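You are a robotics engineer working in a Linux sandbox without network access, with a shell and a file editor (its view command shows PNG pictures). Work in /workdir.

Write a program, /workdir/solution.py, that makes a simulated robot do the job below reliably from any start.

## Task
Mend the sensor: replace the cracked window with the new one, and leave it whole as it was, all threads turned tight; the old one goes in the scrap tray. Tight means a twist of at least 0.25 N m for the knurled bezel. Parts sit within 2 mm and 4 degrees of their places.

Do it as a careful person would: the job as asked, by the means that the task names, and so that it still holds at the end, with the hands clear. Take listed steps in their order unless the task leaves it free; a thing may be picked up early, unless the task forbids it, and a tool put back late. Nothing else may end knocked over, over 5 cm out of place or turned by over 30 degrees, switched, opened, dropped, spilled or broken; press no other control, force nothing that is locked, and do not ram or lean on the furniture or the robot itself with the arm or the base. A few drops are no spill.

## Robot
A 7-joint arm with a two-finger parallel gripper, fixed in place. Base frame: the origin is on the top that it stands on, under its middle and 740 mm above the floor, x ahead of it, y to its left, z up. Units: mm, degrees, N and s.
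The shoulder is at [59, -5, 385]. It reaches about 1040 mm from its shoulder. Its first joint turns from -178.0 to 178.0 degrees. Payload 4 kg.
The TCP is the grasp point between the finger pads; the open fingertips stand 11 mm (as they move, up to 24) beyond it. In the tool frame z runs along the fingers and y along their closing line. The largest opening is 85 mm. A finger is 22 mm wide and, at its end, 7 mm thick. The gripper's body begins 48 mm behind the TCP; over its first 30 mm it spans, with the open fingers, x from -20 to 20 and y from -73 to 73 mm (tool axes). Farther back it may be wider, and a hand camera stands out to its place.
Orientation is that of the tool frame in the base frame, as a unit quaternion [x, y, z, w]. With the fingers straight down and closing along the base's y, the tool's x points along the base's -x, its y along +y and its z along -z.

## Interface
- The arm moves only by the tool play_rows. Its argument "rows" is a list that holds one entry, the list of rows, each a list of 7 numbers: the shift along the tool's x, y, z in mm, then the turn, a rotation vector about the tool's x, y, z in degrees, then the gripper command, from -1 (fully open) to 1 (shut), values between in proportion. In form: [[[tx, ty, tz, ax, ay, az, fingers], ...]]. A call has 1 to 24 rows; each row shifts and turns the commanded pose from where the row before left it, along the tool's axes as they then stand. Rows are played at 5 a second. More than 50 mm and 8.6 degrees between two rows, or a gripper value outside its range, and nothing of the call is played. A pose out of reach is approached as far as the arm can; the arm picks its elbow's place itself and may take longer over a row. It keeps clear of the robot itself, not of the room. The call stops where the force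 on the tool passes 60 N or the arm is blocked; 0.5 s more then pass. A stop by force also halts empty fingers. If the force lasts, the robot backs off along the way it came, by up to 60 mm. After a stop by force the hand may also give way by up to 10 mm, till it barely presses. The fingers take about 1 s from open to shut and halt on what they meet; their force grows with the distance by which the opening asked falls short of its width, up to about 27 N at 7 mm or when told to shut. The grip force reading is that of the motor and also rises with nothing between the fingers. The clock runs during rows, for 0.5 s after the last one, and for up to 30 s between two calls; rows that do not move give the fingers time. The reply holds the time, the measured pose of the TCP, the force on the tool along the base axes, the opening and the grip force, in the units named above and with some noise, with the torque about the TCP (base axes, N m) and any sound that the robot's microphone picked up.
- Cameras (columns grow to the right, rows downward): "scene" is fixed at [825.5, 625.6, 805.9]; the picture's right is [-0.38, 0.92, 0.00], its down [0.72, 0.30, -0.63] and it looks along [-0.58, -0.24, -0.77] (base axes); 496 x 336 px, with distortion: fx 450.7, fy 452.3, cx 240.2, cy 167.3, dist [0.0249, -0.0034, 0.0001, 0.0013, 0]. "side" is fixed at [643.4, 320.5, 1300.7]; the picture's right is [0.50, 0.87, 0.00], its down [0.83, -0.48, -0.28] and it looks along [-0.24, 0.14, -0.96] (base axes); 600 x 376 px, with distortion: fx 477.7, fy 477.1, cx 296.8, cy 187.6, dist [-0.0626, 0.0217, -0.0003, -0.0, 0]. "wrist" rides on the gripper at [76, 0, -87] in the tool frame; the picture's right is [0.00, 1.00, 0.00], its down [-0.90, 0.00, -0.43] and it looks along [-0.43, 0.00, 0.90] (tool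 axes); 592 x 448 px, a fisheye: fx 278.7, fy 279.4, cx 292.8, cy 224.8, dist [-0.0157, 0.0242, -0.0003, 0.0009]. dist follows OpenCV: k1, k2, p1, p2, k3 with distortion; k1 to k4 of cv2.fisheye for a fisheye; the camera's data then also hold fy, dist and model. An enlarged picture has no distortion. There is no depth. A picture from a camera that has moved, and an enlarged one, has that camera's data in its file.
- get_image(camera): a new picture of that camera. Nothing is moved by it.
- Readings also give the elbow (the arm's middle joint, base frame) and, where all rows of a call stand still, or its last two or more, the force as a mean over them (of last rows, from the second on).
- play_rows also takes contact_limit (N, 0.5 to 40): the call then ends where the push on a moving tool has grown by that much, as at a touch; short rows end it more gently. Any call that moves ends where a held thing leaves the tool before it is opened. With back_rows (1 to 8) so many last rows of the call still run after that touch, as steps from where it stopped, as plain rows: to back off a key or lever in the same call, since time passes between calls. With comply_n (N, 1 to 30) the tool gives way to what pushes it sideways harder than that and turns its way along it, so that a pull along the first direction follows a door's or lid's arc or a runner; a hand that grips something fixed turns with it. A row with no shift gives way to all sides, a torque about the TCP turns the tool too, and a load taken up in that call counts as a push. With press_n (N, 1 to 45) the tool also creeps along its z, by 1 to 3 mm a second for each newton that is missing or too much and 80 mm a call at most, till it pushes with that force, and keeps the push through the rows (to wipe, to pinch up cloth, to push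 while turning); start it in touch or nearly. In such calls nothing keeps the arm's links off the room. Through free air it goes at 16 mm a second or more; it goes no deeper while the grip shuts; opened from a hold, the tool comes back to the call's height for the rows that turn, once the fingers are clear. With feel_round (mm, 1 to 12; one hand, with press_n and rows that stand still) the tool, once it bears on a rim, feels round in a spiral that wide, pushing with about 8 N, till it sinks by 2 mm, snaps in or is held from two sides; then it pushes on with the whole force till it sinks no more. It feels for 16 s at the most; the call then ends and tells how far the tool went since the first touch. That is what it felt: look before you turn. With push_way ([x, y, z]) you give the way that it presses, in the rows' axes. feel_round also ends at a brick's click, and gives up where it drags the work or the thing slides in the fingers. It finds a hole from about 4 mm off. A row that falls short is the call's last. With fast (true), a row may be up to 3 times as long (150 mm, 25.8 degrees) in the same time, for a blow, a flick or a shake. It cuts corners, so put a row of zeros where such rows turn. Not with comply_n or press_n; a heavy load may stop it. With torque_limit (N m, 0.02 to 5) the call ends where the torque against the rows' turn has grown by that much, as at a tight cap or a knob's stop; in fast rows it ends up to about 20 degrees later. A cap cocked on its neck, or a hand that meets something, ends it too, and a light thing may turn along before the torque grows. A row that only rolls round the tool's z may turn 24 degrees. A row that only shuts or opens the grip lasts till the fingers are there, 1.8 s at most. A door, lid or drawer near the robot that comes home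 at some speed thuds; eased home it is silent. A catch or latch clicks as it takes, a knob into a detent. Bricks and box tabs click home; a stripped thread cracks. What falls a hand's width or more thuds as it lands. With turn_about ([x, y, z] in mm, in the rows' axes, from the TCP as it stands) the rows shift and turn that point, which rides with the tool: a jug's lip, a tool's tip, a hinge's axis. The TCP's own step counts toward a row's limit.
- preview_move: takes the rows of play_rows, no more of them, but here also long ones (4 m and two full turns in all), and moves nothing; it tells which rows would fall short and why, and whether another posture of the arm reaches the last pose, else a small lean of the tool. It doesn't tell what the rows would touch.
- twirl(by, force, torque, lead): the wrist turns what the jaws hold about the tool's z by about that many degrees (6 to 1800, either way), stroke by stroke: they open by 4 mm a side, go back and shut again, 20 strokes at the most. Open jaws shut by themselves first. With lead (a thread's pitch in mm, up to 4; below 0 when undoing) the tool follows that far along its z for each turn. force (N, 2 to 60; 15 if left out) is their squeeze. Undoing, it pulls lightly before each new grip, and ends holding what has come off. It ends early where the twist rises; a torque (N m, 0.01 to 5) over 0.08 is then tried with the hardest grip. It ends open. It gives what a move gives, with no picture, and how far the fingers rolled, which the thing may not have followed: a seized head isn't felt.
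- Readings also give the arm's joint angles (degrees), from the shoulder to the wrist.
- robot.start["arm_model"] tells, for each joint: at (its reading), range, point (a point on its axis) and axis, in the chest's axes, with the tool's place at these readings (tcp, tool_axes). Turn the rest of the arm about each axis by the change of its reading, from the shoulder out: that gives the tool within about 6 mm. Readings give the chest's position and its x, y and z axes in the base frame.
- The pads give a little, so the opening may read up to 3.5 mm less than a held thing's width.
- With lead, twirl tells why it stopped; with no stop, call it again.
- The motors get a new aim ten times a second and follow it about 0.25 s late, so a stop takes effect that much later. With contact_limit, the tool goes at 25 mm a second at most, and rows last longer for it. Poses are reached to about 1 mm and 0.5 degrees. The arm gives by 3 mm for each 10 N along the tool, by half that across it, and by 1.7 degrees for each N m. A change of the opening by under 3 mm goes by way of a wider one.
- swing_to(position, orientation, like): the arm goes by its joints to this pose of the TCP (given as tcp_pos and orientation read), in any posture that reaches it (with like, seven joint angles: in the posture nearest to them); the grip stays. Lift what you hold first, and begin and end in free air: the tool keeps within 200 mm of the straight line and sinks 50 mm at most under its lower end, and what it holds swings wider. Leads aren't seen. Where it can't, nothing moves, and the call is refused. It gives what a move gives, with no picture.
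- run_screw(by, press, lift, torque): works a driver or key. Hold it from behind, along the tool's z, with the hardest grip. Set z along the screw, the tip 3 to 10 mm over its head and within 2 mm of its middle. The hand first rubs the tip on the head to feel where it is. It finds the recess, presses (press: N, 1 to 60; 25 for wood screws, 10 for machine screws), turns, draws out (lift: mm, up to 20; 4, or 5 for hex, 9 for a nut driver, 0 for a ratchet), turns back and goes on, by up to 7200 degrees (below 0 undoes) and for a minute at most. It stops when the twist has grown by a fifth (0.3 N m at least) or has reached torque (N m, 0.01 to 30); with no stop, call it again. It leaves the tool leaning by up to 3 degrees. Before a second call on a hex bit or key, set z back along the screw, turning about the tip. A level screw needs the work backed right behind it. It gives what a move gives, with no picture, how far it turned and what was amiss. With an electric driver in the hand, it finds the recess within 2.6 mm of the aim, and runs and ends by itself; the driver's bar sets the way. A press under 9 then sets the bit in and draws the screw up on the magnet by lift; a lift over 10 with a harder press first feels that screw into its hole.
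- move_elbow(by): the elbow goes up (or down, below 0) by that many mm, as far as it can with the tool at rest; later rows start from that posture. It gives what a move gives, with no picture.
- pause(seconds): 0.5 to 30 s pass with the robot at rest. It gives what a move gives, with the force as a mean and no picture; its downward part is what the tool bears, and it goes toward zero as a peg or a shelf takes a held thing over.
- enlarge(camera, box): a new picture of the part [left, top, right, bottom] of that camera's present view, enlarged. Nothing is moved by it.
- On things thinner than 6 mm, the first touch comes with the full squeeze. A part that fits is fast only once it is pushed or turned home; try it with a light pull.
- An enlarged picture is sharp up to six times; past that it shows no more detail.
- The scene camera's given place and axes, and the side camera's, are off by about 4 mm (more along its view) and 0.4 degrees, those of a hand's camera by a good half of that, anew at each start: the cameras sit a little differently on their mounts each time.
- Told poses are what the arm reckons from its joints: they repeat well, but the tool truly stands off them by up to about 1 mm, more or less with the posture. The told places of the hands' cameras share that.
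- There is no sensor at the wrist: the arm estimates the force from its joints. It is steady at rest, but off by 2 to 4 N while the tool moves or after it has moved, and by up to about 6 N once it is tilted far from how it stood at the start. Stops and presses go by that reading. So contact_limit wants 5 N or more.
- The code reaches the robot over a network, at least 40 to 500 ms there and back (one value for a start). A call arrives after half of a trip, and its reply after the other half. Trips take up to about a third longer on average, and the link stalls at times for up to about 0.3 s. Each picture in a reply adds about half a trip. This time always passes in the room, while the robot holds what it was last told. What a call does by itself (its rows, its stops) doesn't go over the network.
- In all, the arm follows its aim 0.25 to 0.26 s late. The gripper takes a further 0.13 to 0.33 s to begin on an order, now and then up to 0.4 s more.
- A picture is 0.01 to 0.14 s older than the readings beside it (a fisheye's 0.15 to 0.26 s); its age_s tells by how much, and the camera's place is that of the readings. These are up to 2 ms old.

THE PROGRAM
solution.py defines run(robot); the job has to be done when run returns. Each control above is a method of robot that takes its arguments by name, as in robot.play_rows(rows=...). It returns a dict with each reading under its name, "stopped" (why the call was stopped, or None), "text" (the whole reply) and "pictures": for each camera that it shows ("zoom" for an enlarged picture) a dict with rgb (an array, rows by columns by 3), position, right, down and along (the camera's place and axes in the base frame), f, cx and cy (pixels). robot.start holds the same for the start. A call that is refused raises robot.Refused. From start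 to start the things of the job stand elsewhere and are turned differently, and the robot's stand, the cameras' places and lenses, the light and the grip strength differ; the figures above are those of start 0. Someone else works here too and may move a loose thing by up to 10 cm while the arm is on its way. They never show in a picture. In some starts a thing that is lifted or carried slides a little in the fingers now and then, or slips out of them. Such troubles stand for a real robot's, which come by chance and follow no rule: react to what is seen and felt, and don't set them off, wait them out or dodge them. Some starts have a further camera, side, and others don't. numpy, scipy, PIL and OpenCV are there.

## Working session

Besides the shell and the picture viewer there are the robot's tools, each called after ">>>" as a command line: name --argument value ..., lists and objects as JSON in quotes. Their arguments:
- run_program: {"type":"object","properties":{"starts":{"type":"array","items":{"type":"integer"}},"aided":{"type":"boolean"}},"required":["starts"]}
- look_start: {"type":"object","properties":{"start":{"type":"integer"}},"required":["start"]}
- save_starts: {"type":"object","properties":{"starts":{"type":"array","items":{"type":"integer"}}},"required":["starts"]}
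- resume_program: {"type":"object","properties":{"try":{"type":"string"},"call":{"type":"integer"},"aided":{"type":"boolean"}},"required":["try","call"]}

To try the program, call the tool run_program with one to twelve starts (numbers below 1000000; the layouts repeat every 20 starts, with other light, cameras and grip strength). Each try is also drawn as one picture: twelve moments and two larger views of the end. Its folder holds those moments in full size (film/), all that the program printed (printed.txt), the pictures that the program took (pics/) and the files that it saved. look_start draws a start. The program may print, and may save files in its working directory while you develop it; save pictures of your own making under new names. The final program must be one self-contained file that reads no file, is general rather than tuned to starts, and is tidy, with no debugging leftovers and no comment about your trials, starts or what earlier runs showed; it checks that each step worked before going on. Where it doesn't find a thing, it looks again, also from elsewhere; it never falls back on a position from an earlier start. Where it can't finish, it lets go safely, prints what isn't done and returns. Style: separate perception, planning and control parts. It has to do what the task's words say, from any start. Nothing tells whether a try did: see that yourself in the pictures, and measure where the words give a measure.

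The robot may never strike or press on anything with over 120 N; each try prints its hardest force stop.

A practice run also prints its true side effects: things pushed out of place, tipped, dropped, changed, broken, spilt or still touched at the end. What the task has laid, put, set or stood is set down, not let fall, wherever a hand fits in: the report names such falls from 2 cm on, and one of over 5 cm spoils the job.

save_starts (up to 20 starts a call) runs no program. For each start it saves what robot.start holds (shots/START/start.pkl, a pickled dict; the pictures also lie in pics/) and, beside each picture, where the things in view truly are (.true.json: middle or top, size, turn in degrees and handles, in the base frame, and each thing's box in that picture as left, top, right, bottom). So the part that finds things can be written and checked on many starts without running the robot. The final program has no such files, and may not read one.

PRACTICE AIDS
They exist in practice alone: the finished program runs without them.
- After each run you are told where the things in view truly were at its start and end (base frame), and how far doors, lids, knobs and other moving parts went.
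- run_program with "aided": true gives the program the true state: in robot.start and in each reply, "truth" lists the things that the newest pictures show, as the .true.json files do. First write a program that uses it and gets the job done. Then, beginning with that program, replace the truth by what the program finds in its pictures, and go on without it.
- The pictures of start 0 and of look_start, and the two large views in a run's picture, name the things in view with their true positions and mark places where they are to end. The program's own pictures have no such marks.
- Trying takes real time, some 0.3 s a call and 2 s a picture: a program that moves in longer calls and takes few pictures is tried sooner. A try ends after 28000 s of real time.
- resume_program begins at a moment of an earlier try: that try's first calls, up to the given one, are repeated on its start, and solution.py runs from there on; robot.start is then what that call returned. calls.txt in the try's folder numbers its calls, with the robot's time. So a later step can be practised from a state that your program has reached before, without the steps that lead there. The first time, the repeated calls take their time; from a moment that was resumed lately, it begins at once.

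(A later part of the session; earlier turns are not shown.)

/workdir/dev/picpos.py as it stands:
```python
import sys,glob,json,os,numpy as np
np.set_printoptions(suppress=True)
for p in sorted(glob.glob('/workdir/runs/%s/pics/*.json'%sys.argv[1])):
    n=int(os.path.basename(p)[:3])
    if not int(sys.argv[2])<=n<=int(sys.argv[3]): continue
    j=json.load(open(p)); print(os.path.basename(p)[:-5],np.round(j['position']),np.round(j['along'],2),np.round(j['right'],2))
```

```bash
cd /workdir; cat src/b_perception.py
```

```text
# ---------------------------------------------------------------------------
# Perception: what one picture shows
# ---------------------------------------------------------------------------

EDGE_DIRECTIONS = 12
EDGE_CONTRAST = 0.008
CELL_PIXELS = 5


class View:
    """A picture together with the place and the lens of its camera."""

    def __init__(self, picture, shift=0.0, table_tint=None):
        self.picture = picture
        self.position = np.array(picture["position"], float) + shift
        self.axes = np.array([picture[key] for key in ("right", "down", "along")], float)
        self.rgb = np.asarray(picture["rgb"], np.float32)
        self.table_tint = self._commonest_green() if table_tint is None else table_tint

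    def pixels(self, local):
        """Pixels of points that are given in the camera's own axes."""
        lens = self.picture
        across = np.maximum(np.linalg.norm(local[..., :2], axis=-1, keepdims=True), 1e-9)
        angle = np.arctan2(across, local[..., 2:])
        if lens.get("model") == "fisheye":
            spread, terms = angle, lens["dist"]
        else:
            spread, terms = np.tan(np.minimum(angle, 1.0)), lens.get("dist", ())[:2]
        spread = spread * (1 + sum(k * spread ** (2 * n + 2) for n, k in enumerate(terms)))
        focal = [lens["f"], lens.get("fy", lens["f"])]
        return local[..., :2] * spread / across * focal + [lens["cx"], lens["cy"]]

    def project(self, points):
        return self.pixels((points - self.position) @ self.axes.T)

    def shift_by_pixels(self, place, shift):
        """The point, as high as the place, that shows so many pixels from it."""
        ray = place - self.position
        ray = ray / (ray @ self.axes[2]) + shift @ self.axes[:2] / self.picture["f"]
        return self.at_height(self.position + ray, place[2])

    def at_height(self, place, z):
        """The point at this height on the line of sight through a place."""
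        ray = place - self.position
        return self.position + ray * (z - self.position[2]) / ray[2]

    def scale(self, place):
        """Pixels for each mm at a place."""
        return self.picture["f"] / np.linalg.norm(place - self.position)

    @cached_property
    def tint(self):
        """Green over red, green over blue and brightness, all as logarithms."""
        light = np.log(cv2.GaussianBlur(self.rgb, (0, 0), 0.7) + 8)
        red, green, blue = np.moveaxis(light, -1, 0)
        return np.stack([green - red, green - blue, green], axis=-1)

    def _commonest_green(self):
        tints = self.tint.reshape(-1, 3)
        tints = tints[(tints[:, 0] + tints[:, 1] > 0.16) & (tints[:, 2] > 4.2)]
        counts, steps, _ = np.histogram2d(tints[:, 0], tints[:, 1], 32, [[0, 0.32], [0, 0.32]])
        peak = np.unravel_index(ndimage.gaussian_filter(counts, 1).argmax(), counts.shape)
        near = flat_distance(tints, steps[list(peak)] + 0.005) < 0.04
        return np.median(tints[near], axis=0) if near.sum() > 2000 else np.array([0.15, 0.11, 5.0])

    @cached_property
    def colours(self):
        """The colour class of each pixel, judged against the table top."""
        unred, unblue, bright = np.moveaxis(self.tint - self.table_tint, -1, 0)
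        full_red, _, full_blue = np.moveaxis(self.rgb > 240, -1, 0)  # glare turns orange yellow and blue cyan
        tests = {UNSEEN: self.rgb.max(axis=-1) < 4,
                 TABLE: (np.hypot(unred, unblue) < 0.07) & (bright > -0.75),
                 ORANGE: (unred < -0.5) & (unblue > 0.2) & (bright > -1.4) | full_red & (unblue > 0.3),
                 RED: (unred < -0.5) & (unblue < 0.05),
                 BLUE: (unred > 0.05) & (unblue < -0.35) | full_blue & (unred > 0.1),
                 DARK: bright < -0.5}
        return np.select(list(tests.values()), list(tests), PALE).astype(np.uint8)

    def colours_at(self, points):
        return sample(self.colours, self.project(points), order=0)

    @cached_property
    def glare(self):
        """1 where the picture is burnt out, so that no edge can show; else 0."""
        return cv2.erode(np.uint8(cv2.blur(self.rgb.min(axis=-1), (3, 3)) > 245), np.ones((5, 5), np.uint8))

    @cached_property
    def slopes(self):
        """Relative change of light for each pixel to the right and down, in its strongest colour."""
        light = np.log(cv2.GaussianBlur(self.rgb, (0, 0), 1.3) + 40)
        right, down = (cv2.Sobel(light, -1, *way, scale=1 / 8) for way in ((1, 0), (0, 1)))
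        strongest = np.hypot(right, down).argmax(axis=-1)[..., None]
        return [np.take_along_axis(slope, strongest, -1)[..., 0] for slope in (right, down)]

    @cached_property
    def edge_cells(self):
        """For each direction, a coarse map of how plainly an edge runs across it."""
        normals = circle(1, 0, 2 * EDGE_DIRECTIONS)[:EDGE_DIRECTIONS, :2]
        reach = np.ones((2 * CELL_PIXELS - 1,) * 2, np.uint8)
        maps = [cv2.blur(plainness(*self.slopes, normal).astype(np.float32), (3, 3)) for normal in normals]
        return np.array([cv2.dilate(each, reach)[::CELL_PIXELS, ::CELL_PIXELS] for each in maps])


def sample(image, pixels, order=1):
    return ndimage.map_coordinates(image, [pixels[..., 1], pixels[..., 0]], order=order)


def plainness(right, down, normal):
    """From 0 to 1: how plainly these slopes show an edge with this normal."""
    across = right * normal[..., 0] + down * normal[..., 1]
    along = down * normal[..., 0] - right * normal[..., 1]
    return across ** 2 / (across ** 2 + 6 * along ** 2 + EDGE_CONTRAST ** 2)


def frame_of(place, eye):
    """Axes of a part, with the first one toward the eye."""
    side = unit(np.cross(place.axis, eye - place.centre) + 1e-6)
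    return np.array([np.cross(side, place.axis), side, place.axis])


def outline(part, place, view, spacing):
    """The edges of a part that a view can see.

    Gives points on them, told from the part's middle, the normals there in
    the picture, and the share of the part's girth that each point stands for.
    """
    frame = frame_of(place, view.position)
    eye = frame @ (view.position - place.centre)
    top, radius = part.rim
    rings = []
    for height in [np.copysign(top, eye[2])] if part.sunk else [top, -top]:
        ring = circle(radius, height, int(2 * np.pi * radius / spacing))
        rings.append(ring[((eye[2] - height) * height > 0) | (ring[:, 0] * eye[0] > radius ** 2)])
    for height, bore in part.bores if abs(eye[2]) > part.height else ():
        ring = circle(bore, height, int(2 * np.pi * bore / spacing))
        for other_height, other_bore in part.bores:
            share = (other_height - height) / (eye[2] - height)
            if share > 0:
                ring = ring[flat_distance(ring + share * (eye - ring), (0, 0)) < other_bore]
        rings.append(ring)
    points = np.vstack(rings)
    ways = unit(np.cross(UP, points))
    if eye[0] > radius and not part.sunk:
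        angle = np.degrees(np.arccos(radius / eye[0]))
        flanks = [radius * heading(side * angle) + height * UP
                  for side in (1, -1) for height in np.arange(-top, top, spacing)]
        points, ways = np.vstack([points, flanks]), np.vstack([ways, [UP] * len(flanks)])
    points, ways = points @ frame, ways @ frame
    steps = view.project(place.centre + points + ways) - view.project(place.centre + points)
    shares = np.linalg.norm(steps, axis=1) / view.scale(place.centre) * spacing / (np.pi * part.width)
    return points, unit(steps[:, ::-1] * [1, -1]), shares


def wall_points(part, place, view):
    """Points in the wall of a part, which show its colour from any side."""
    top, radius = part.rim
    wall = np.vstack([circle(radius - 2, height, 12) for height in (1 - top, 0, top - 1)])
    return place.centre + wall @ frame_of(place, view.position)


def slide_over(part, guesses, view, radius):
    """Slide each guess over the picture to where it matches best; give the best ones first."""
    reach = int(radius * view.scale(guesses[0].centre) / CELL_PIXELS) + 1
    coloured = np.isin(view.colours, part.colours)[None, ::CELL_PIXELS, ::CELL_PIXELS]
    layers = np.concatenate([view.edge_cells, coloured])
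    last = np.array(layers.shape[:0:-1]) - 1
    windows = np.lib.stride_tricks.sliding_window_view(
        np.pad(layers, [(0, 0), (reach, reach), (reach, reach)]), (2 * reach + 1,) * 2, (1, 2))
    found = []
    for guess in guesses:
        points, normals, shares = outline(part, guess, view, 3.0)
        wall = wall_points(part, guess, view)
        layer = np.rint(np.arctan2(normals[:, 1], normals[:, 0]) / np.pi * EDGE_DIRECTIONS)
        layer = np.append(layer.astype(int) % EDGE_DIRECTIONS, [EDGE_DIRECTIONS] * len(wall))
        cells = np.rint(view.project(np.vstack([guess.centre + points, wall])) / CELL_PIXELS)
        columns, rows = np.clip(cells, 0, last).astype(int).T
        edges, colours = np.split(windows[layer, rows, columns], [len(points)])
        merits = 2.5 * np.tensordot(np.float32(shares / shares.sum()), edges, 1)
        _, merit, _, best = cv2.minMaxLoc(merits + np.minimum(colours.mean(axis=0), 0.7))
        centre = view.shift_by_pixels(guess.centre, CELL_PIXELS * (np.array(best) - reach))
        found.append((merit, Place(centre, guess.axis)))
    return [place for _, place in sorted(found, key=lambda entry: -entry[0])]


def nearest_edges(view, pixels, normals, reach, favour=0.3):
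    """Where the best edge lies along each normal, in pixels, and how plain it is."""
    offsets = np.arange(-reach, reach, 0.25)
    lines = pixels[:, None] + offsets[:, None] * normals[:, None]
    aside = 3 * normals[:, None, ::-1] * [1, -1]
    right, down = (sample(slope, np.array([lines - aside, lines, lines + aside])).mean(axis=0)
                   for slope in view.slopes)
    plain = plainness(right, down, normals[:, None])
    strength = ndimage.gaussian_filter1d(np.hypot(right, down), 3, axis=1)
    crest = strength >= ndimage.maximum_filter1d(strength, 3, axis=1, mode="constant", cval=np.inf)
    best = (crest * plain * strength ** favour * (1 - 0.6 * (offsets / reach) ** 2)).argmax(axis=1)
    return offsets[best], (crest * plain)[np.arange(len(pixels)), best]


def snap_to_edges(part, place, view):
    """Draw a rough place onto the edges in the picture; give it with its merit and support."""
    scale = view.scale(place.centre)
    for reach in (3.0, 2.5, 2.0, 1.4, 1.0, 0.7):
        points, normals, shares = outline(part, place, view, 1.5)
        pixels = view.project(place.centre + points)
        offsets, plain = nearest_edges(view, pixels, normals, max(reach * scale, 2.5), reach / 4)
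        tilt_axes = frame_of(place, view.position)[:2] / part.rim[1]

        def misses(step):
            moved = place.centre + step[:3] + points + np.cross(step[3:] @ tilt_axes, points)
            miss = (((view.project(moved) - pixels) * normals).sum(axis=1) - offsets) / scale
            return np.append(miss * plain, 0.05 * step)

        step = least_squares(misses, np.zeros(5), loss="cauchy", f_scale=0.25 * reach, max_nfev=12).x
        place = Place(place.centre + step[:3], Rotation.from_rotvec(step[3:] @ tilt_axes).apply(place.axis))
    points, normals, shares = outline(part, place, view, 1.5)
    pixels = view.project(place.centre + points)
    _, plain = nearest_edges(view, pixels, normals, max(0.5 * scale, 2.0))
    shares = shares * (1 - 0.4 * sample(view.glare, pixels, order=0))
    return place, shares @ (plain - 0.3), shares @ plain / shares.sum()


def fit_part(part, guesses, view, radius, held=False):
    """The place of the part in an enlarged view, or None.

    It is sought within a radius of each guess; the first guess is the likeliest.
    Unless it is held, it has to show its face or stand apart from other things.
    """
    rough = slide_over(part, guesses, view, radius)
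    centred = [Place(view.at_height(rough[0].centre, guess.centre[2]), guess.axis) for guess in rough[30:]]
    likely = slide_over(part, rough[:30] + centred, view, 9.0)[:6 + len(guesses) // 100]
    if len(guesses) > 1:
        likely += slide_over(part, guesses[:1], view, radius)
    fits = [snap_to_edges(part, place, view) for place in [guesses[0], *likely]]
    fits = [fit for fit in fits if held or shows_face(fit[0], view) or bare_share(part, fit[0], view) > 0.75]
    if not fits:
        return None
    place = max(fits, key=lambda fit: fit[1])[0]
    fits.append(snap_to_edges(part, Place(place.centre, -place.axis), view))
    place, _, support = max(fits, key=lambda fit: fit[1])
    coloured = np.isin(view.colours_at(wall_points(part, place, view)), part.colours).mean()
    DEBUG("fit", part.name, place.centre, place.axis, support, coloured)
    if support < 0.52 or coloured < (0.55 if support < 0.7 else 0.4):
        return None
    if part.sunk and abs(place.centre[2] - part.seat) < 5:  # a face alone tells its distance poorly
        place = Place(view.at_height(place.centre, part.seat), place.axis)
    return Place(place.centre, -place.axis) if part.reversible and place.axis[2] < 0 else place


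def as_seen_at(part, place):
    """The part as it shows at a place: a window in the sensor is sunk in its socket."""
    return replace(part, sunk=part.reversible and abs(place.centre[2] - part.seat) < 5)


def resting_guesses(part, near, view):
    """The ways in which a part can lie on the table, on the line of sight through a place."""
    flat, on_edge = (view.at_height(near, size / 2) for size in (part.height, part.width))
    return [Place(flat, UP), Place(flat, -UP)] + [Place(on_edge, axis) for axis in circle(1, 0, 36)]


def tumbled_guesses(near, view):
    """Any attitude at any height up to the top of the sensor, on the line of sight through a place."""
    axes = np.vstack([circle(np.sin(tilt), np.cos(tilt), 1 + int(24 * np.sin(tilt)))
                      for tilt in np.linspace(0, np.pi, 13)])
    axes = [axis for axis in axes if shows_face(Place(near, axis), view)]
    return [Place(view.at_height(near, z), axis) for z in range(8, 130, 10) for axis in axes]


def shows_face(place, view):
    """Whether a view sees the round face of a part; from the side it looks like any block."""
    return abs(place.axis @ unit(view.position - place.centre)) > 0.2


def bare_share(part, place, view):
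    """How much of what surrounds a part in a view is bare table or tray."""
    return np.isin(view.colours_at(place.centre + circle(part.width / 2 + 20, 0, 24)), (TABLE, ORANGE)).mean()


def glares(part, place, view):
    """Whether the picture is burnt out over much of a part's place."""
    face = np.vstack([circle(share * part.width / 2, part.height / 2, 16) for share in (0.3, 0.6, 0.9)])
    return sample(view.glare, view.project(place.centre + face), order=0).mean() > 0.2


def windows_like(place, view):
    """The windows that an upturned glass may belong to: by its cracks one of them, both if it glares."""
    step = 0.15
    across = np.mgrid[-11.5:11.5:step, -11.5:11.5:step].T
    glass = view.project(place.centre + WINDOW.height / 2 * UP + across @ np.eye(2, 3))
    within = np.linalg.norm(across, axis=-1) < 11.5
    colours = sample(view.colours, glass, order=0)[within]
    if np.isin(colours, (DARK, BLUE, TABLE)).mean() > 0.4:
        return []
    lines = ndimage.white_tophat(sample(view.tint[..., 2], glass), size=int(1.8 / step)) > 0.25
    if lines[within].sum() * step ** 2 > 5.0:
        return [OLD_WINDOW]
    return [WINDOW] if (colours == RED).mean() > 0.4 else [WINDOW, OLD_WINDOW]


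# ---------------------------------------------------------------------------
# Perception: the table top as wide pictures show it
# ---------------------------------------------------------------------------

MAP_STEP = 4.0
MAP_CORNER = np.array([-500.0, -1100.0])
MAP = np.moveaxis(np.mgrid[0:400, 0:550], 0, -1) * MAP_STEP @ np.eye(2, 3) + point(MAP_CORNER, 0)


def ring_share(mask, inner, outer):
    """For each map cell, the share of a ring round it that the mask covers."""
    reach = int(outer / MAP_STEP)
    distance = np.hypot(*np.mgrid[-reach:reach + 1, -reach:reach + 1]) * MAP_STEP
    ring = (distance >= inner) & (distance <= outer)
    return cv2.filter2D(mask.astype(np.float32), -1, ring / ring.sum())


def likely_places(part, view):
    """Places at which the colours of a wide view suggest the part, each with a score."""
    radius = part.width / 2
    if part is HEAD:
        height = part.seat + part.height / 2
        marks = [((DARK,), 19, 28, 0.7), ((RED, PALE), 0, 13, 0.7), ((BLUE,), 10, 16, 0.3),
                 ((BLUE,), 35, 110, 2.0), ((TABLE,), 90, 130, 0.5), ((TABLE,), 0, 26, -1.0)]
    else:
        height = part.height
        marks = [(part.colours, 0.5 * radius, radius, 1.0), ((TABLE,), radius + 14, radius + 30, 0.5),
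                 (part.colours, radius + 14, radius + 30, -1.0)]
        if RED in part.colours:
            marks += [((RED,), 0, 10, 0.4), ((RED,), 20, 40, -1.0)]
    colours = view.colours_at(MAP + height * UP)
    score = sum(weight * ring_share(np.isin(colours, kinds), inner, outer)
                for kinds, inner, outer, weight in marks)
    peaks = (score == ndimage.maximum_filter(score, 15)) & (score > 0.45)
    return list(zip(score[peaks], MAP[peaks] + height * UP))


@dataclass(frozen=True, eq=False)
class Tray:
    centre: np.ndarray
    yaw: float

    def margin(self, points):
        """How far these points lie inside its outline."""
        offsets = points - self.centre
        return np.minimum(TRAY_LENGTH / 2 - np.abs(offsets @ heading(self.yaw)),
                          TRAY_WIDTH / 2 - np.abs(offsets @ heading(self.yaw + 90)))


def find_tray(view):
    """The orange scrap tray, if a wide view shows most of it; else None."""
    share = ring_share(view.colours_at(MAP) == ORANGE, 0, TRAY_WIDTH / 2)
    nearby = np.moveaxis(np.mgrid[-45:46, -45:46], 0, -1) * MAP_STEP @ np.eye(2, 3)
    cells = nearby + MAP.reshape(-1, 3)[share.argmax()]
    colours = view.colours_at(cells + 0.75 * TRAY_HEIGHT * UP)
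    orange, table = 1.0 * (colours == ORANGE), 1.0 * (colours == TABLE)
    fits = []
    for yaw in range(0, 180, 5):
        margin = Tray(np.zeros(3), yaw).margin(nearby)
        inside, around = 1.0 * (margin > 0), 0.5 * ((margin <= 0) & (margin > -16))
        score = cv2.filter2D(orange, -1, inside - around) - cv2.filter2D(table, -1, 2 * inside - around)
        fits.append((score.max(), Tray(cells.reshape(-1, 3)[score.argmax()], yaw)))
    tray = max(fits, key=lambda fit: fit[0])[1]
    inside = tray.margin(cells) > 0
    return tray if orange[inside].mean() > 0.6 and table[inside].mean() < 0.08 else None


def height_limits(views):
    """For each map cell, how high things there can be at most.

    A point behind which a camera sees the table top is free, and so is all
    that lies over it.
    """
    tops = np.full(MAP.shape[:2], 280.0)
    unknown = np.ones(tops.shape, bool)
    for z in (0, 10, 20, 30, 45, 60, 80, 100, 125, 150, 180, 210, 240):
        free = np.zeros_like(unknown)
        free[unknown] = np.any([view.colours_at(MAP[unknown] + z * UP) == TABLE for view in views], axis=0)
        free = ndimage.binary_opening(free | ~unknown, np.ones((3, 3))) & unknown
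        tops[free] = z
        unknown &= ~free
    return tops


# ---------------------------------------------------------------------------
# Perception: taking pictures
# ---------------------------------------------------------------------------

class Eyes:
    """Takes pictures and finds parts in them; moves nothing."""

    def __init__(self, robot, arm):
        self.robot, self.arm = robot, arm
        self.latest = {name: View(picture) for name, picture in robot.start["pictures"].items()}
        self.fixed_cameras = [name for name in self.latest if name != "wrist"]
        wrist, back = self.latest["wrist"], arm.rot.inv()
        self.mount, self.mount_axes = back.apply(wrist.position - arm.pos), back.apply(wrist.axes)
        self.mount_error = np.zeros(3)

    def _shift(self, camera):
        return self.arm.rot.apply(self.mount_error) if camera == "wrist" else 0.0

    def wide(self, camera="wrist"):
        picture = self.robot.get_image(camera=camera)["pictures"][camera]
        self.latest[camera] = View(picture, self._shift(camera))
        return self.latest[camera]

    def close(self, centre, radius, camera="wrist"):
        """An enlarged view of all within a radius of a point, or None if that is out of sight."""
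        wide = self.latest[camera]
        if camera == "wrist":
            local = self.mount_axes @ (self.arm.rot.inv().apply(centre - self.arm.pos) - self.mount)
        else:
            local = wide.axes @ (centre - wide.position)
        size, middle = np.array(wide.rgb.shape[1::-1]), wide.pixels(local)
        if (middle < 0).any() or (middle > size).any():
            return None
        half = min(round(wide.picture["f"] * radius / np.linalg.norm(local)), size.min() // 2)
        middle = np.clip(np.rint(middle), half, size - half)
        box = [int(edge) for edge in (*(middle - half), *(middle + half))]
        picture = self.robot.enlarge(camera=camera, box=box)["pictures"]["zoom"]
        return View(picture, self._shift(camera), wide.table_tint)

    def measure(self, part, expected):
        """The place of a part that lies within a few mm of the expected one, or None."""
        view = self.close(expected.centre, 45.0)
        return view and fit_part(as_seen_at(part, expected), [expected], view, 10.0)

    def sight(self, part, near, camera="wrist"):
        """The place of a part that lies near a point in any attitude, or None; and the view."""
        view = self.close(near.centre, 65.0, camera)
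        if view is None:
            return None, None
        if part is HEAD:
            return fit_part(part, [near], view, 40.0), view
        guesses = [near] + resting_guesses(part, near.centre, view)
        place = fit_part(as_seen_at(part, near), guesses, view, 40.0)
        if place is None or not lies_square(part, place, view):
            place = fit_part(part, tumbled_guesses(near.centre, view), view, 40.0) or place
        return place, view

    def in_hand(self, part, expected):
        """The place of the held part in the tool's axes, given the expected one, or None."""
        pos, rot = self.arm.pos, self.arm.rot
        centre = pos + rot.apply(expected.centre)
        view = self.close(centre, 50.0)
        guesses = [Place(view.at_height(centre, centre[2] + sag),
                         (rot * Rotation.from_euler("y", swivel, degrees=True)).apply(expected.axis))
                   for sag in (0, -5, -10, 5) for swivel in sorted(range(-50, 51, 10), key=abs)]
        place = fit_part(part, guesses, view, 20.0, held=True)
        return place and Place(rot.inv().apply(place.centre - pos), rot.inv().apply(place.axis))

    def calibrate(self, sightings):
        """Learn how the hand camera sits from sightings of the closed sensor, each a tool turn and a
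        point; give the middle of the bezel and the worst disagreement."""
        terms = np.vstack([np.hstack([np.eye(3, 2), -rot.as_matrix()]) for rot, _ in sightings])
        seen = np.concatenate([centre - HEAD.seat * UP for _, centre in sightings])
        answer = np.linalg.lstsq(terms, seen, rcond=None)[0]
        self.mount_error = self.mount_error + answer[2:]
        return point(answer, HEAD.seat), np.abs(terms @ answer - seen).max()


def lies_square(part, place, view):
    """Whether a part lies flat or on edge on the table, or flat at the height of its seat."""
    slack = 0.025 * np.linalg.norm(place.centre - view.position)
    if place.tilt < 5 and abs(place.centre[2] - part.seat) < slack:
        return True
    return abs((place.tilt + 45) % 90 - 45) < 5 and abs(lowest(part, place)) < slack
```

View /workdir/runs/069_start1074/film.png

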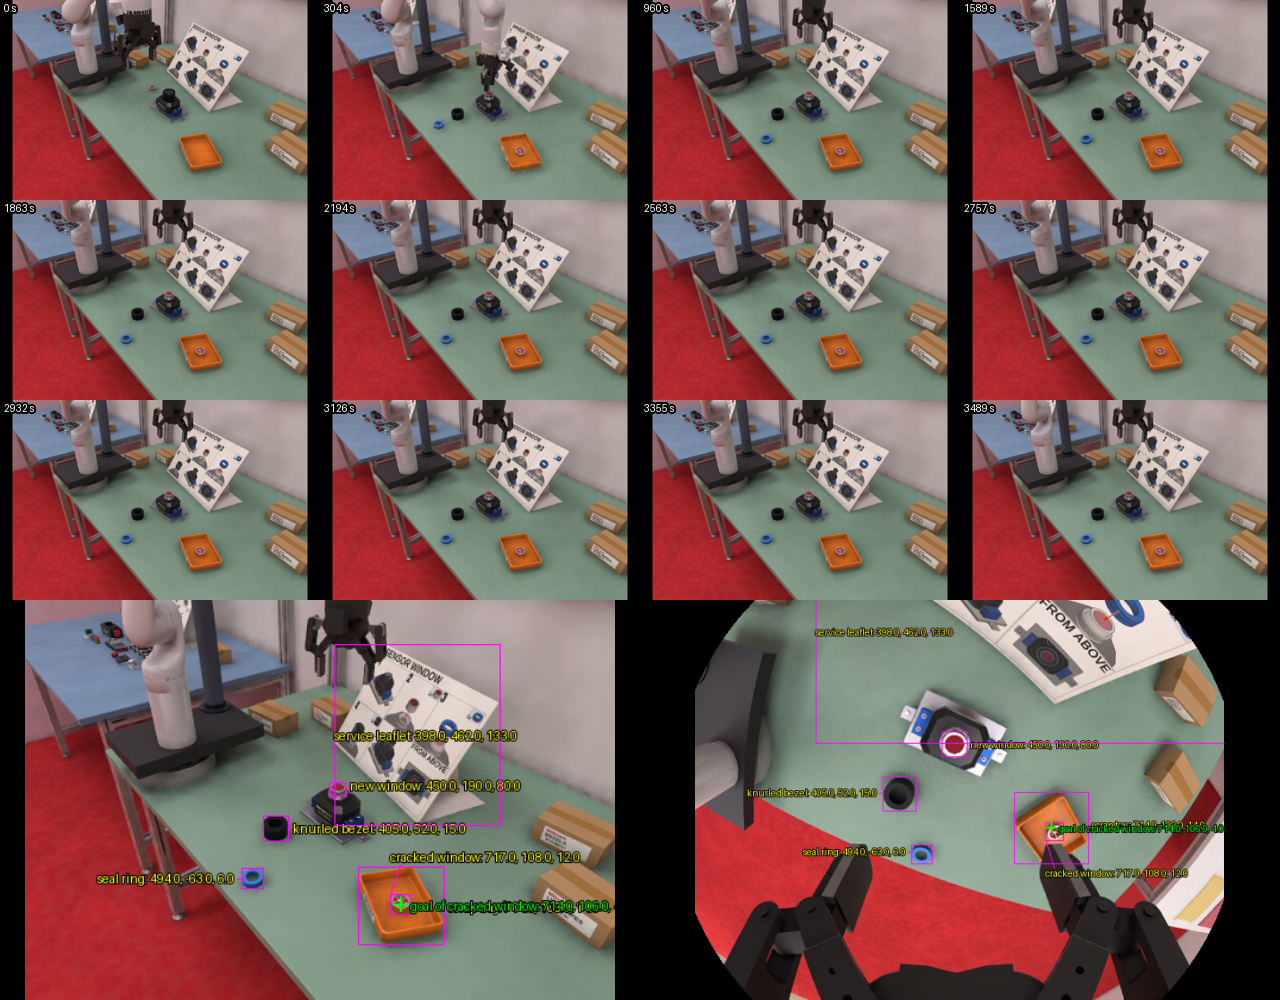

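```bash
cd /workdir; sed -i 's/n=int(os.path.basename(p)\[:3\])/n=int(os.path.basename(p).split("_")[0])/' dev/picpos.py; python3 dev/picpos.py 069_start1074 185 300; head -5 runs/069_start1074/calls.txt; cat dev/tile.py dev/base.py
```

```text
191_zoom [520. 223. 225.] [-0.39 -0.19 -0.9 ] [ 0.44 -0.9  -0.  ]
195_zoom [481. -54. 161.] [-0.43  0.06 -0.9 ] [-0.13 -0.99 -0.  ]
210_wrist [485. 122. 427.] [-0.19  0.39 -0.9 ] [-0.9  -0.44  0.  ]
213_wrist [521. 224. 427.] [-0.39 -0.19 -0.9 ] [ 0.43 -0.9   0.  ]
215_wrist [419. 258. 428.] [ 0.18 -0.39 -0.9 ] [ 0.9   0.43 -0.  ]
216_scene [1048. -366.  638.] [-0.64  0.5  -0.58] [0.62 0.78 0.  ]
217_side [ 675.  142. 1042.] [-0.19 -0.03 -0.98] [-0.14  0.99  0.  ]
222_zoom [464. -89. 161.] [-0.35  0.26 -0.9 ] [-0.6 -0.8  0. ]
229_wrist [485. 121. 427.] [-0.19  0.39 -0.9 ] [-0.9  -0.44  0.  ]
230_zoom [485. 121. 427.] [-0.19  0.39 -0.9 ] [-0.9  -0.44  0.  ]
232_wrist [521. 223. 428.] [-0.39 -0.18 -0.9 ] [ 0.43 -0.9  -0.  ]
234_wrist [419. 258. 428.] [ 0.18 -0.39 -0.9 ] [ 0.9   0.43 -0.  ]
235_scene [1048. -366.  638.] [-0.64  0.5  -0.58] [0.62 0.78 0.  ]
236_side [ 675.  142. 1042.] [-0.19 -0.03 -0.98] [-0.14  0.99  0.  ]
241_zoom [656. 674. 267.] [ 0.22  0.25 -0.94] [ 0.75 -0.67 -0.01]
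247_wrist [485. 122. 428.] [-0.19  0.39 -0.9 ] [-0.9  -0.43  0.  ]
248_zoom [485. 122. 428.] [-0.19  0.39 -0.9 ] [-0.9  -0.43  0.  ]
250_wrist [520. 223. 427.] [-0.39 -0.19 -0.9 ] [ 0.43 -0.9  -0.  ]
252_wrist [419. 258. 428.] [ 0.18 -0.39 -0.9 ] [ 0.9   0.44 -0.  ]
253_scene [1048. -366.  638.] [-0.64  0.5  -0.58] [0.62 0.78 0.  ]
254_side [ 675.  142. 1042.] [-0.19 -0.03 -0.98] [-0.14  0.99  0.  ]
259_zoom [655. 671. 271.] [ 0.21  0.25 -0.95] [ 0.75 -0.67 -0.  ]
265_wrist [485. 122. 428.] [-0.19  0.39 -0.9 ] [-0.9  -0.44  0.  ]
266_zoom [485. 122. 428.] [-0.19  0.39 -0.9 ] [-0.9  -0.44  0.  ]
268_wrist [520. 223. 427.] [-0.39 -0.19 -0.9 ] [ 0.43 -0.9  -0.  ]
270_wrist [419. 259. 427.] [ 0.18 -0.39 -0.9 ] [ 0.9   0.43 -0.01]
271_scene [1048. -366.  638.] [-0.64  0.5  -0.58] [0.62 0.78 0.  ]
272_side [ 675.  142. 1042.] [-0.19 -0.03 -0.98] [-0.14  0.99  0.  ]
277_zoom [654. 673. 269.] [ 0.22  0.25 -0.94] [ 0.75 -0.67 -0.  ]
283_wrist [485. 122. 428.] [-0.19  0.39 -0.9 ] [-0.9  -0.44  0.  ]
284_zoom [485. 122. 428.] [-0.19  0.39 -0.9 ] [-0.9  -0.44  0.  ]
286_wrist [520. 224. 428.] [-0.39 -0.19 -0.9 ] [ 0.43 -0.9   0.  ]
288_wrist [419. 258. 427.] [ 0.18 -0.39 -0.9 ] [ 0.9   0.43 -0.  ]
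289_scene [1048. -366.  638.] [-0.64  0.5  -0.58] [0.62 0.78 0.  ]
290_side [ 675.  142. 1042.] [-0.19 -0.03 -0.98] [-0.14  0.99  0.  ]
295_zoom [655. 671. 269.] [ 0.22  0.25 -0.94] [ 0.75 -0.66 -0.  ]
1 1.1 s swing_to
2 2.4 s play_rows
3 2.6 s get_image
4 3.3 s enlarge
5 11.9 s swing_to
import sys,cv2,numpy as np
out=sys.argv[1]; cols=int(sys.argv[2]); S=int(sys.argv[3]); fs=sys.argv[4:]
ims=[]
for f in fs:
    im=cv2.imread(f); k=S/max(im.shape[:2]); im=cv2.resize(im,None,fx=k,fy=k,interpolation=cv2.INTER_AREA if k<1 else cv2.INTER_CUBIC)
    ims.append(im)
H=max(i.shape[0] for i in ims)
o=[]
for f,im in zip(fs,ims):
    c=np.zeros((H,S,3),np.uint8); c[:im.shape[0],:im.shape[1]]=im[:H,:S]
    p=f.split('/')
    cv2.putText(c,(p[1] if p[0]=='runs' else '')+' '+p[-1][:-4],(4,14),0,0.45,(0,255,255),1); o.append(c)
while len(o)%cols: o.append(o[0]*0)
cv2.imwrite(out,np.vstack([np.hstack(o[i:i+cols]) for i in range(0,len(o),cols)]))
import numpy as np, cv2, pickle
from scipy.spatial.transform import Rotation as Rot

def down(yaw):
    return Rot.from_euler('z',yaw,degrees=True)*Rot.from_quat([0,1,0,0])
def project(pic,P):
    P=np.atleast_2d(np.array(P,float))-pic['position']
    c=np.stack([P@pic['right'],P@pic['down'],P@pic['along']],1)
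    K=np.array([[pic['f'],0,pic['cx']],[0,pic.get('fy',pic['f']),pic['cy']],[0,0,1.]])
    if pic.get('model')=='fisheye':
        return cv2.fisheye.projectPoints(c[None],np.zeros(3),np.zeros(3),K,np.array(pic['dist'],float))[0][0]
    return cv2.projectPoints(c,np.zeros(3),np.zeros(3),K,np.array(pic.get('dist',[0]*5),float))[0][:,0]
class A:
    def __init__(s,robot):
        s.r=robot; s.last=robot.start; s.g=-1
        s.sync()
    def sync(s):
        s.p=np.array(s.last['tcp_pos'],float); s.R=Rot.from_quat(s.last['orientation'])
    def show(s,tag=''):
        print('##',tag,'|',s.last['text'].replace('\n','; '))
    def move(s,p=None,R=None,g=None,step=40,ang=8,hold=0,**kw):
        p=s.p if p is None else np.array(p,float); R=s.R if R is None else R
        if g is not None: s.g=g
        rv=(s.R.inv()*R).as_rotvec(degrees=True)
        n=int(max(1,np.ceil(np.linalg.norm(p-s.p)/step),np.ceil(np.linalg.norm(rv)/ang)))
        rows=[];Rc=s.R
        for i in range(n):
            rows.append([*map(float,Rc.inv().apply((p-s.p)/n)),*map(float,rv/n),float(s.g)])
            Rc=Rc*Rot.from_rotvec(rv/n,degrees=True)
        rows+=[[0,0,0,0,0,0,float(s.g)]]*hold
        for i in range(0,len(rows),24):
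            s.last=s.r.play_rows(rows=[rows[i:i+24]],**kw)
            if s.last['stopped']:
                s.sync(); return s.last
        s.p=p;s.R=R
        return s.last
    def zoom(s,cam,P,half):
        pic=s.r.get_image(camera=cam)['pictures'][cam]
        u,v=project(pic,P)[0]
        h,w=pic['rgb'].shape[:2]
        z=s.r.enlarge(camera=cam,box=[max(0,int(u-half)),max(0,int(v-half)),min(w,int(u+half)),min(h,int(v+half))])
        print('zoom',z['text'].replace('\n','; '),{k:(v if k!='rgb' else v.shape) for k,v in z['pictures']['zoom'].items()})
        return z
def T(r,*names):
    for t in r.get('truth',[]):
        if any(n in t['name'] for n in (names or ('new window','seal ring','knurled bezel','cracked window'))): print('     ',t)
def S(a,tag,*names):
    r=a.last
    R=Rot.from_quat(r['orientation']); x=R.apply([-1,0,0]); z=R.apply([0,0,1])
    ex=[l for l in r['text'].split('\n') if not any(l.startswith(k) for k in ('t:','tcp_pos','orient','ft_f','mean f','torque','grip','joint','elbow','chest'))]
    tr=[(t['name'][:4],t['centre'],t['foot_top_z'],t['yaw'],t['tilt']) for t in r.get('truth',[]) if any(n in t['name'] for n in names)]
    print(tag,'t',r['t'],'p',r['tcp_pos'],'yaw %.1f tilt %.1f'%(np.degrees(np.arctan2(x[1],x[0])),np.degrees(np.arccos(-z[2]))),'F',r.get('mean force',r['ft_force']),'T',r['torque'],'w',r['grip_width'],r['gripper_force'],'j7',r['joint angles'][6],ex,tr)
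```

```bash
cd /workdir; P=runs/069_start1074/pics; python3 dev/tile.py dev/t.png 3 420 $P/195_zoom.png $P/222_zoom.png $P/229_wrist.png $P/230_zoom.png $P/232_wrist.png $P/241_zoom.png; cat dev/data.py; cat dev/t15.py | head -60; cat dev/pick.py | head -60
```

```text
import pickle,glob,cv2,numpy as np,sys
LOG=[]
def load(run):
    S=pickle.load(open(glob.glob('/workdir/runs/'+run+'/shots.pkl')[0],'rb'))
    for s in S: s['pic']['rgb']=cv2.imdecode(s['pic']['rgb'],1)
    return S
def surveys():
    for i in range(20,40): yield i,load('01[56]_start%d'%i)
def code(*parts):
    ns={'__name__':'data','DEBUG':lambda *a:LOG.append(a)}
    for p in parts: 
        f=glob.glob('/workdir/src/%s_*.py'%p)[0]; exec(compile(open(f).read(),f,'exec'),ns)
    ns=dict(ns); del ns['__name__']; return ns
def montage(ims,out,cols,Z):
    o=[]
    for im,txt in ims:
        k=Z/max(im.shape[:2]); im=cv2.resize(im,None,fx=k,fy=k,interpolation=cv2.INTER_AREA)
        o.append((im,txt))
    H=max(i.shape[0] for i,t in o); p=[]
    for im,txt in o:
        c=np.zeros((H,Z,3),np.uint8); c[:im.shape[0],:im.shape[1]]=im[:H,:Z,::-1]
        cv2.putText(c,txt,(4,14),0,0.45,(0,255,255),1); p.append(c)
    while len(p)%cols: p.append(p[0]*0)
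    cv2.imwrite(out,np.vstack([np.hstack(p[i:i+cols]) for i in range(0,len(p),cols)]))
np.set_printoptions(precision=2,suppress=True,linewidth=200)
import glob,re,numpy as np
for d in sorted(glob.glob('/workdir/runs/0[23][5689]_start*')):
    if d.split('/')[-1][:3] in ('025','026'): continue
    rest=[];moved=[];strokes=[];zero=[];g=0;out=[]
    for l in open(d+'/trace.txt'):
        m=re.search(r' T(\S+) w(\S+)/(\S+)',l)
        if m:
            T=float(m[1]); g=max(g,float(m[3]))
            if 'twist_borne>roll_to' in l: moved.append(T)
            elif 'twist_borne>twists' in l: (rest if float(m[2])<60 else zero).append(T)
            elif ' tighten>roll_to' in l: strokes.append(T)
        if '# TWIST' in l:
            z=np.mean(zero); out.append('[p90 %s rest %.2f moved %.2f/%.2f str %.2f]'%(l.split()[-1],np.mean(rest)-z,np.median(moved)-z,np.percentile(moved,75)-z,np.median(strokes)-z)); rest=[];moved=[];strokes=[];zero=[]
    if out: print(d.split('start')[-1],int(g),*out)
from data import *
ims=pickle.load(open('/tmp/ims.pkl','rb')); cols,Z,crop=map(int,sys.argv[1:4]); want=sys.argv[4:]
sel=[(im[crop:im.shape[0]-crop,crop:im.shape[1]-crop],t) for im,t in ims if not want or t.split()[0] in want]
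montage(sel,'/workdir/dev/t.png',cols,Z)
```

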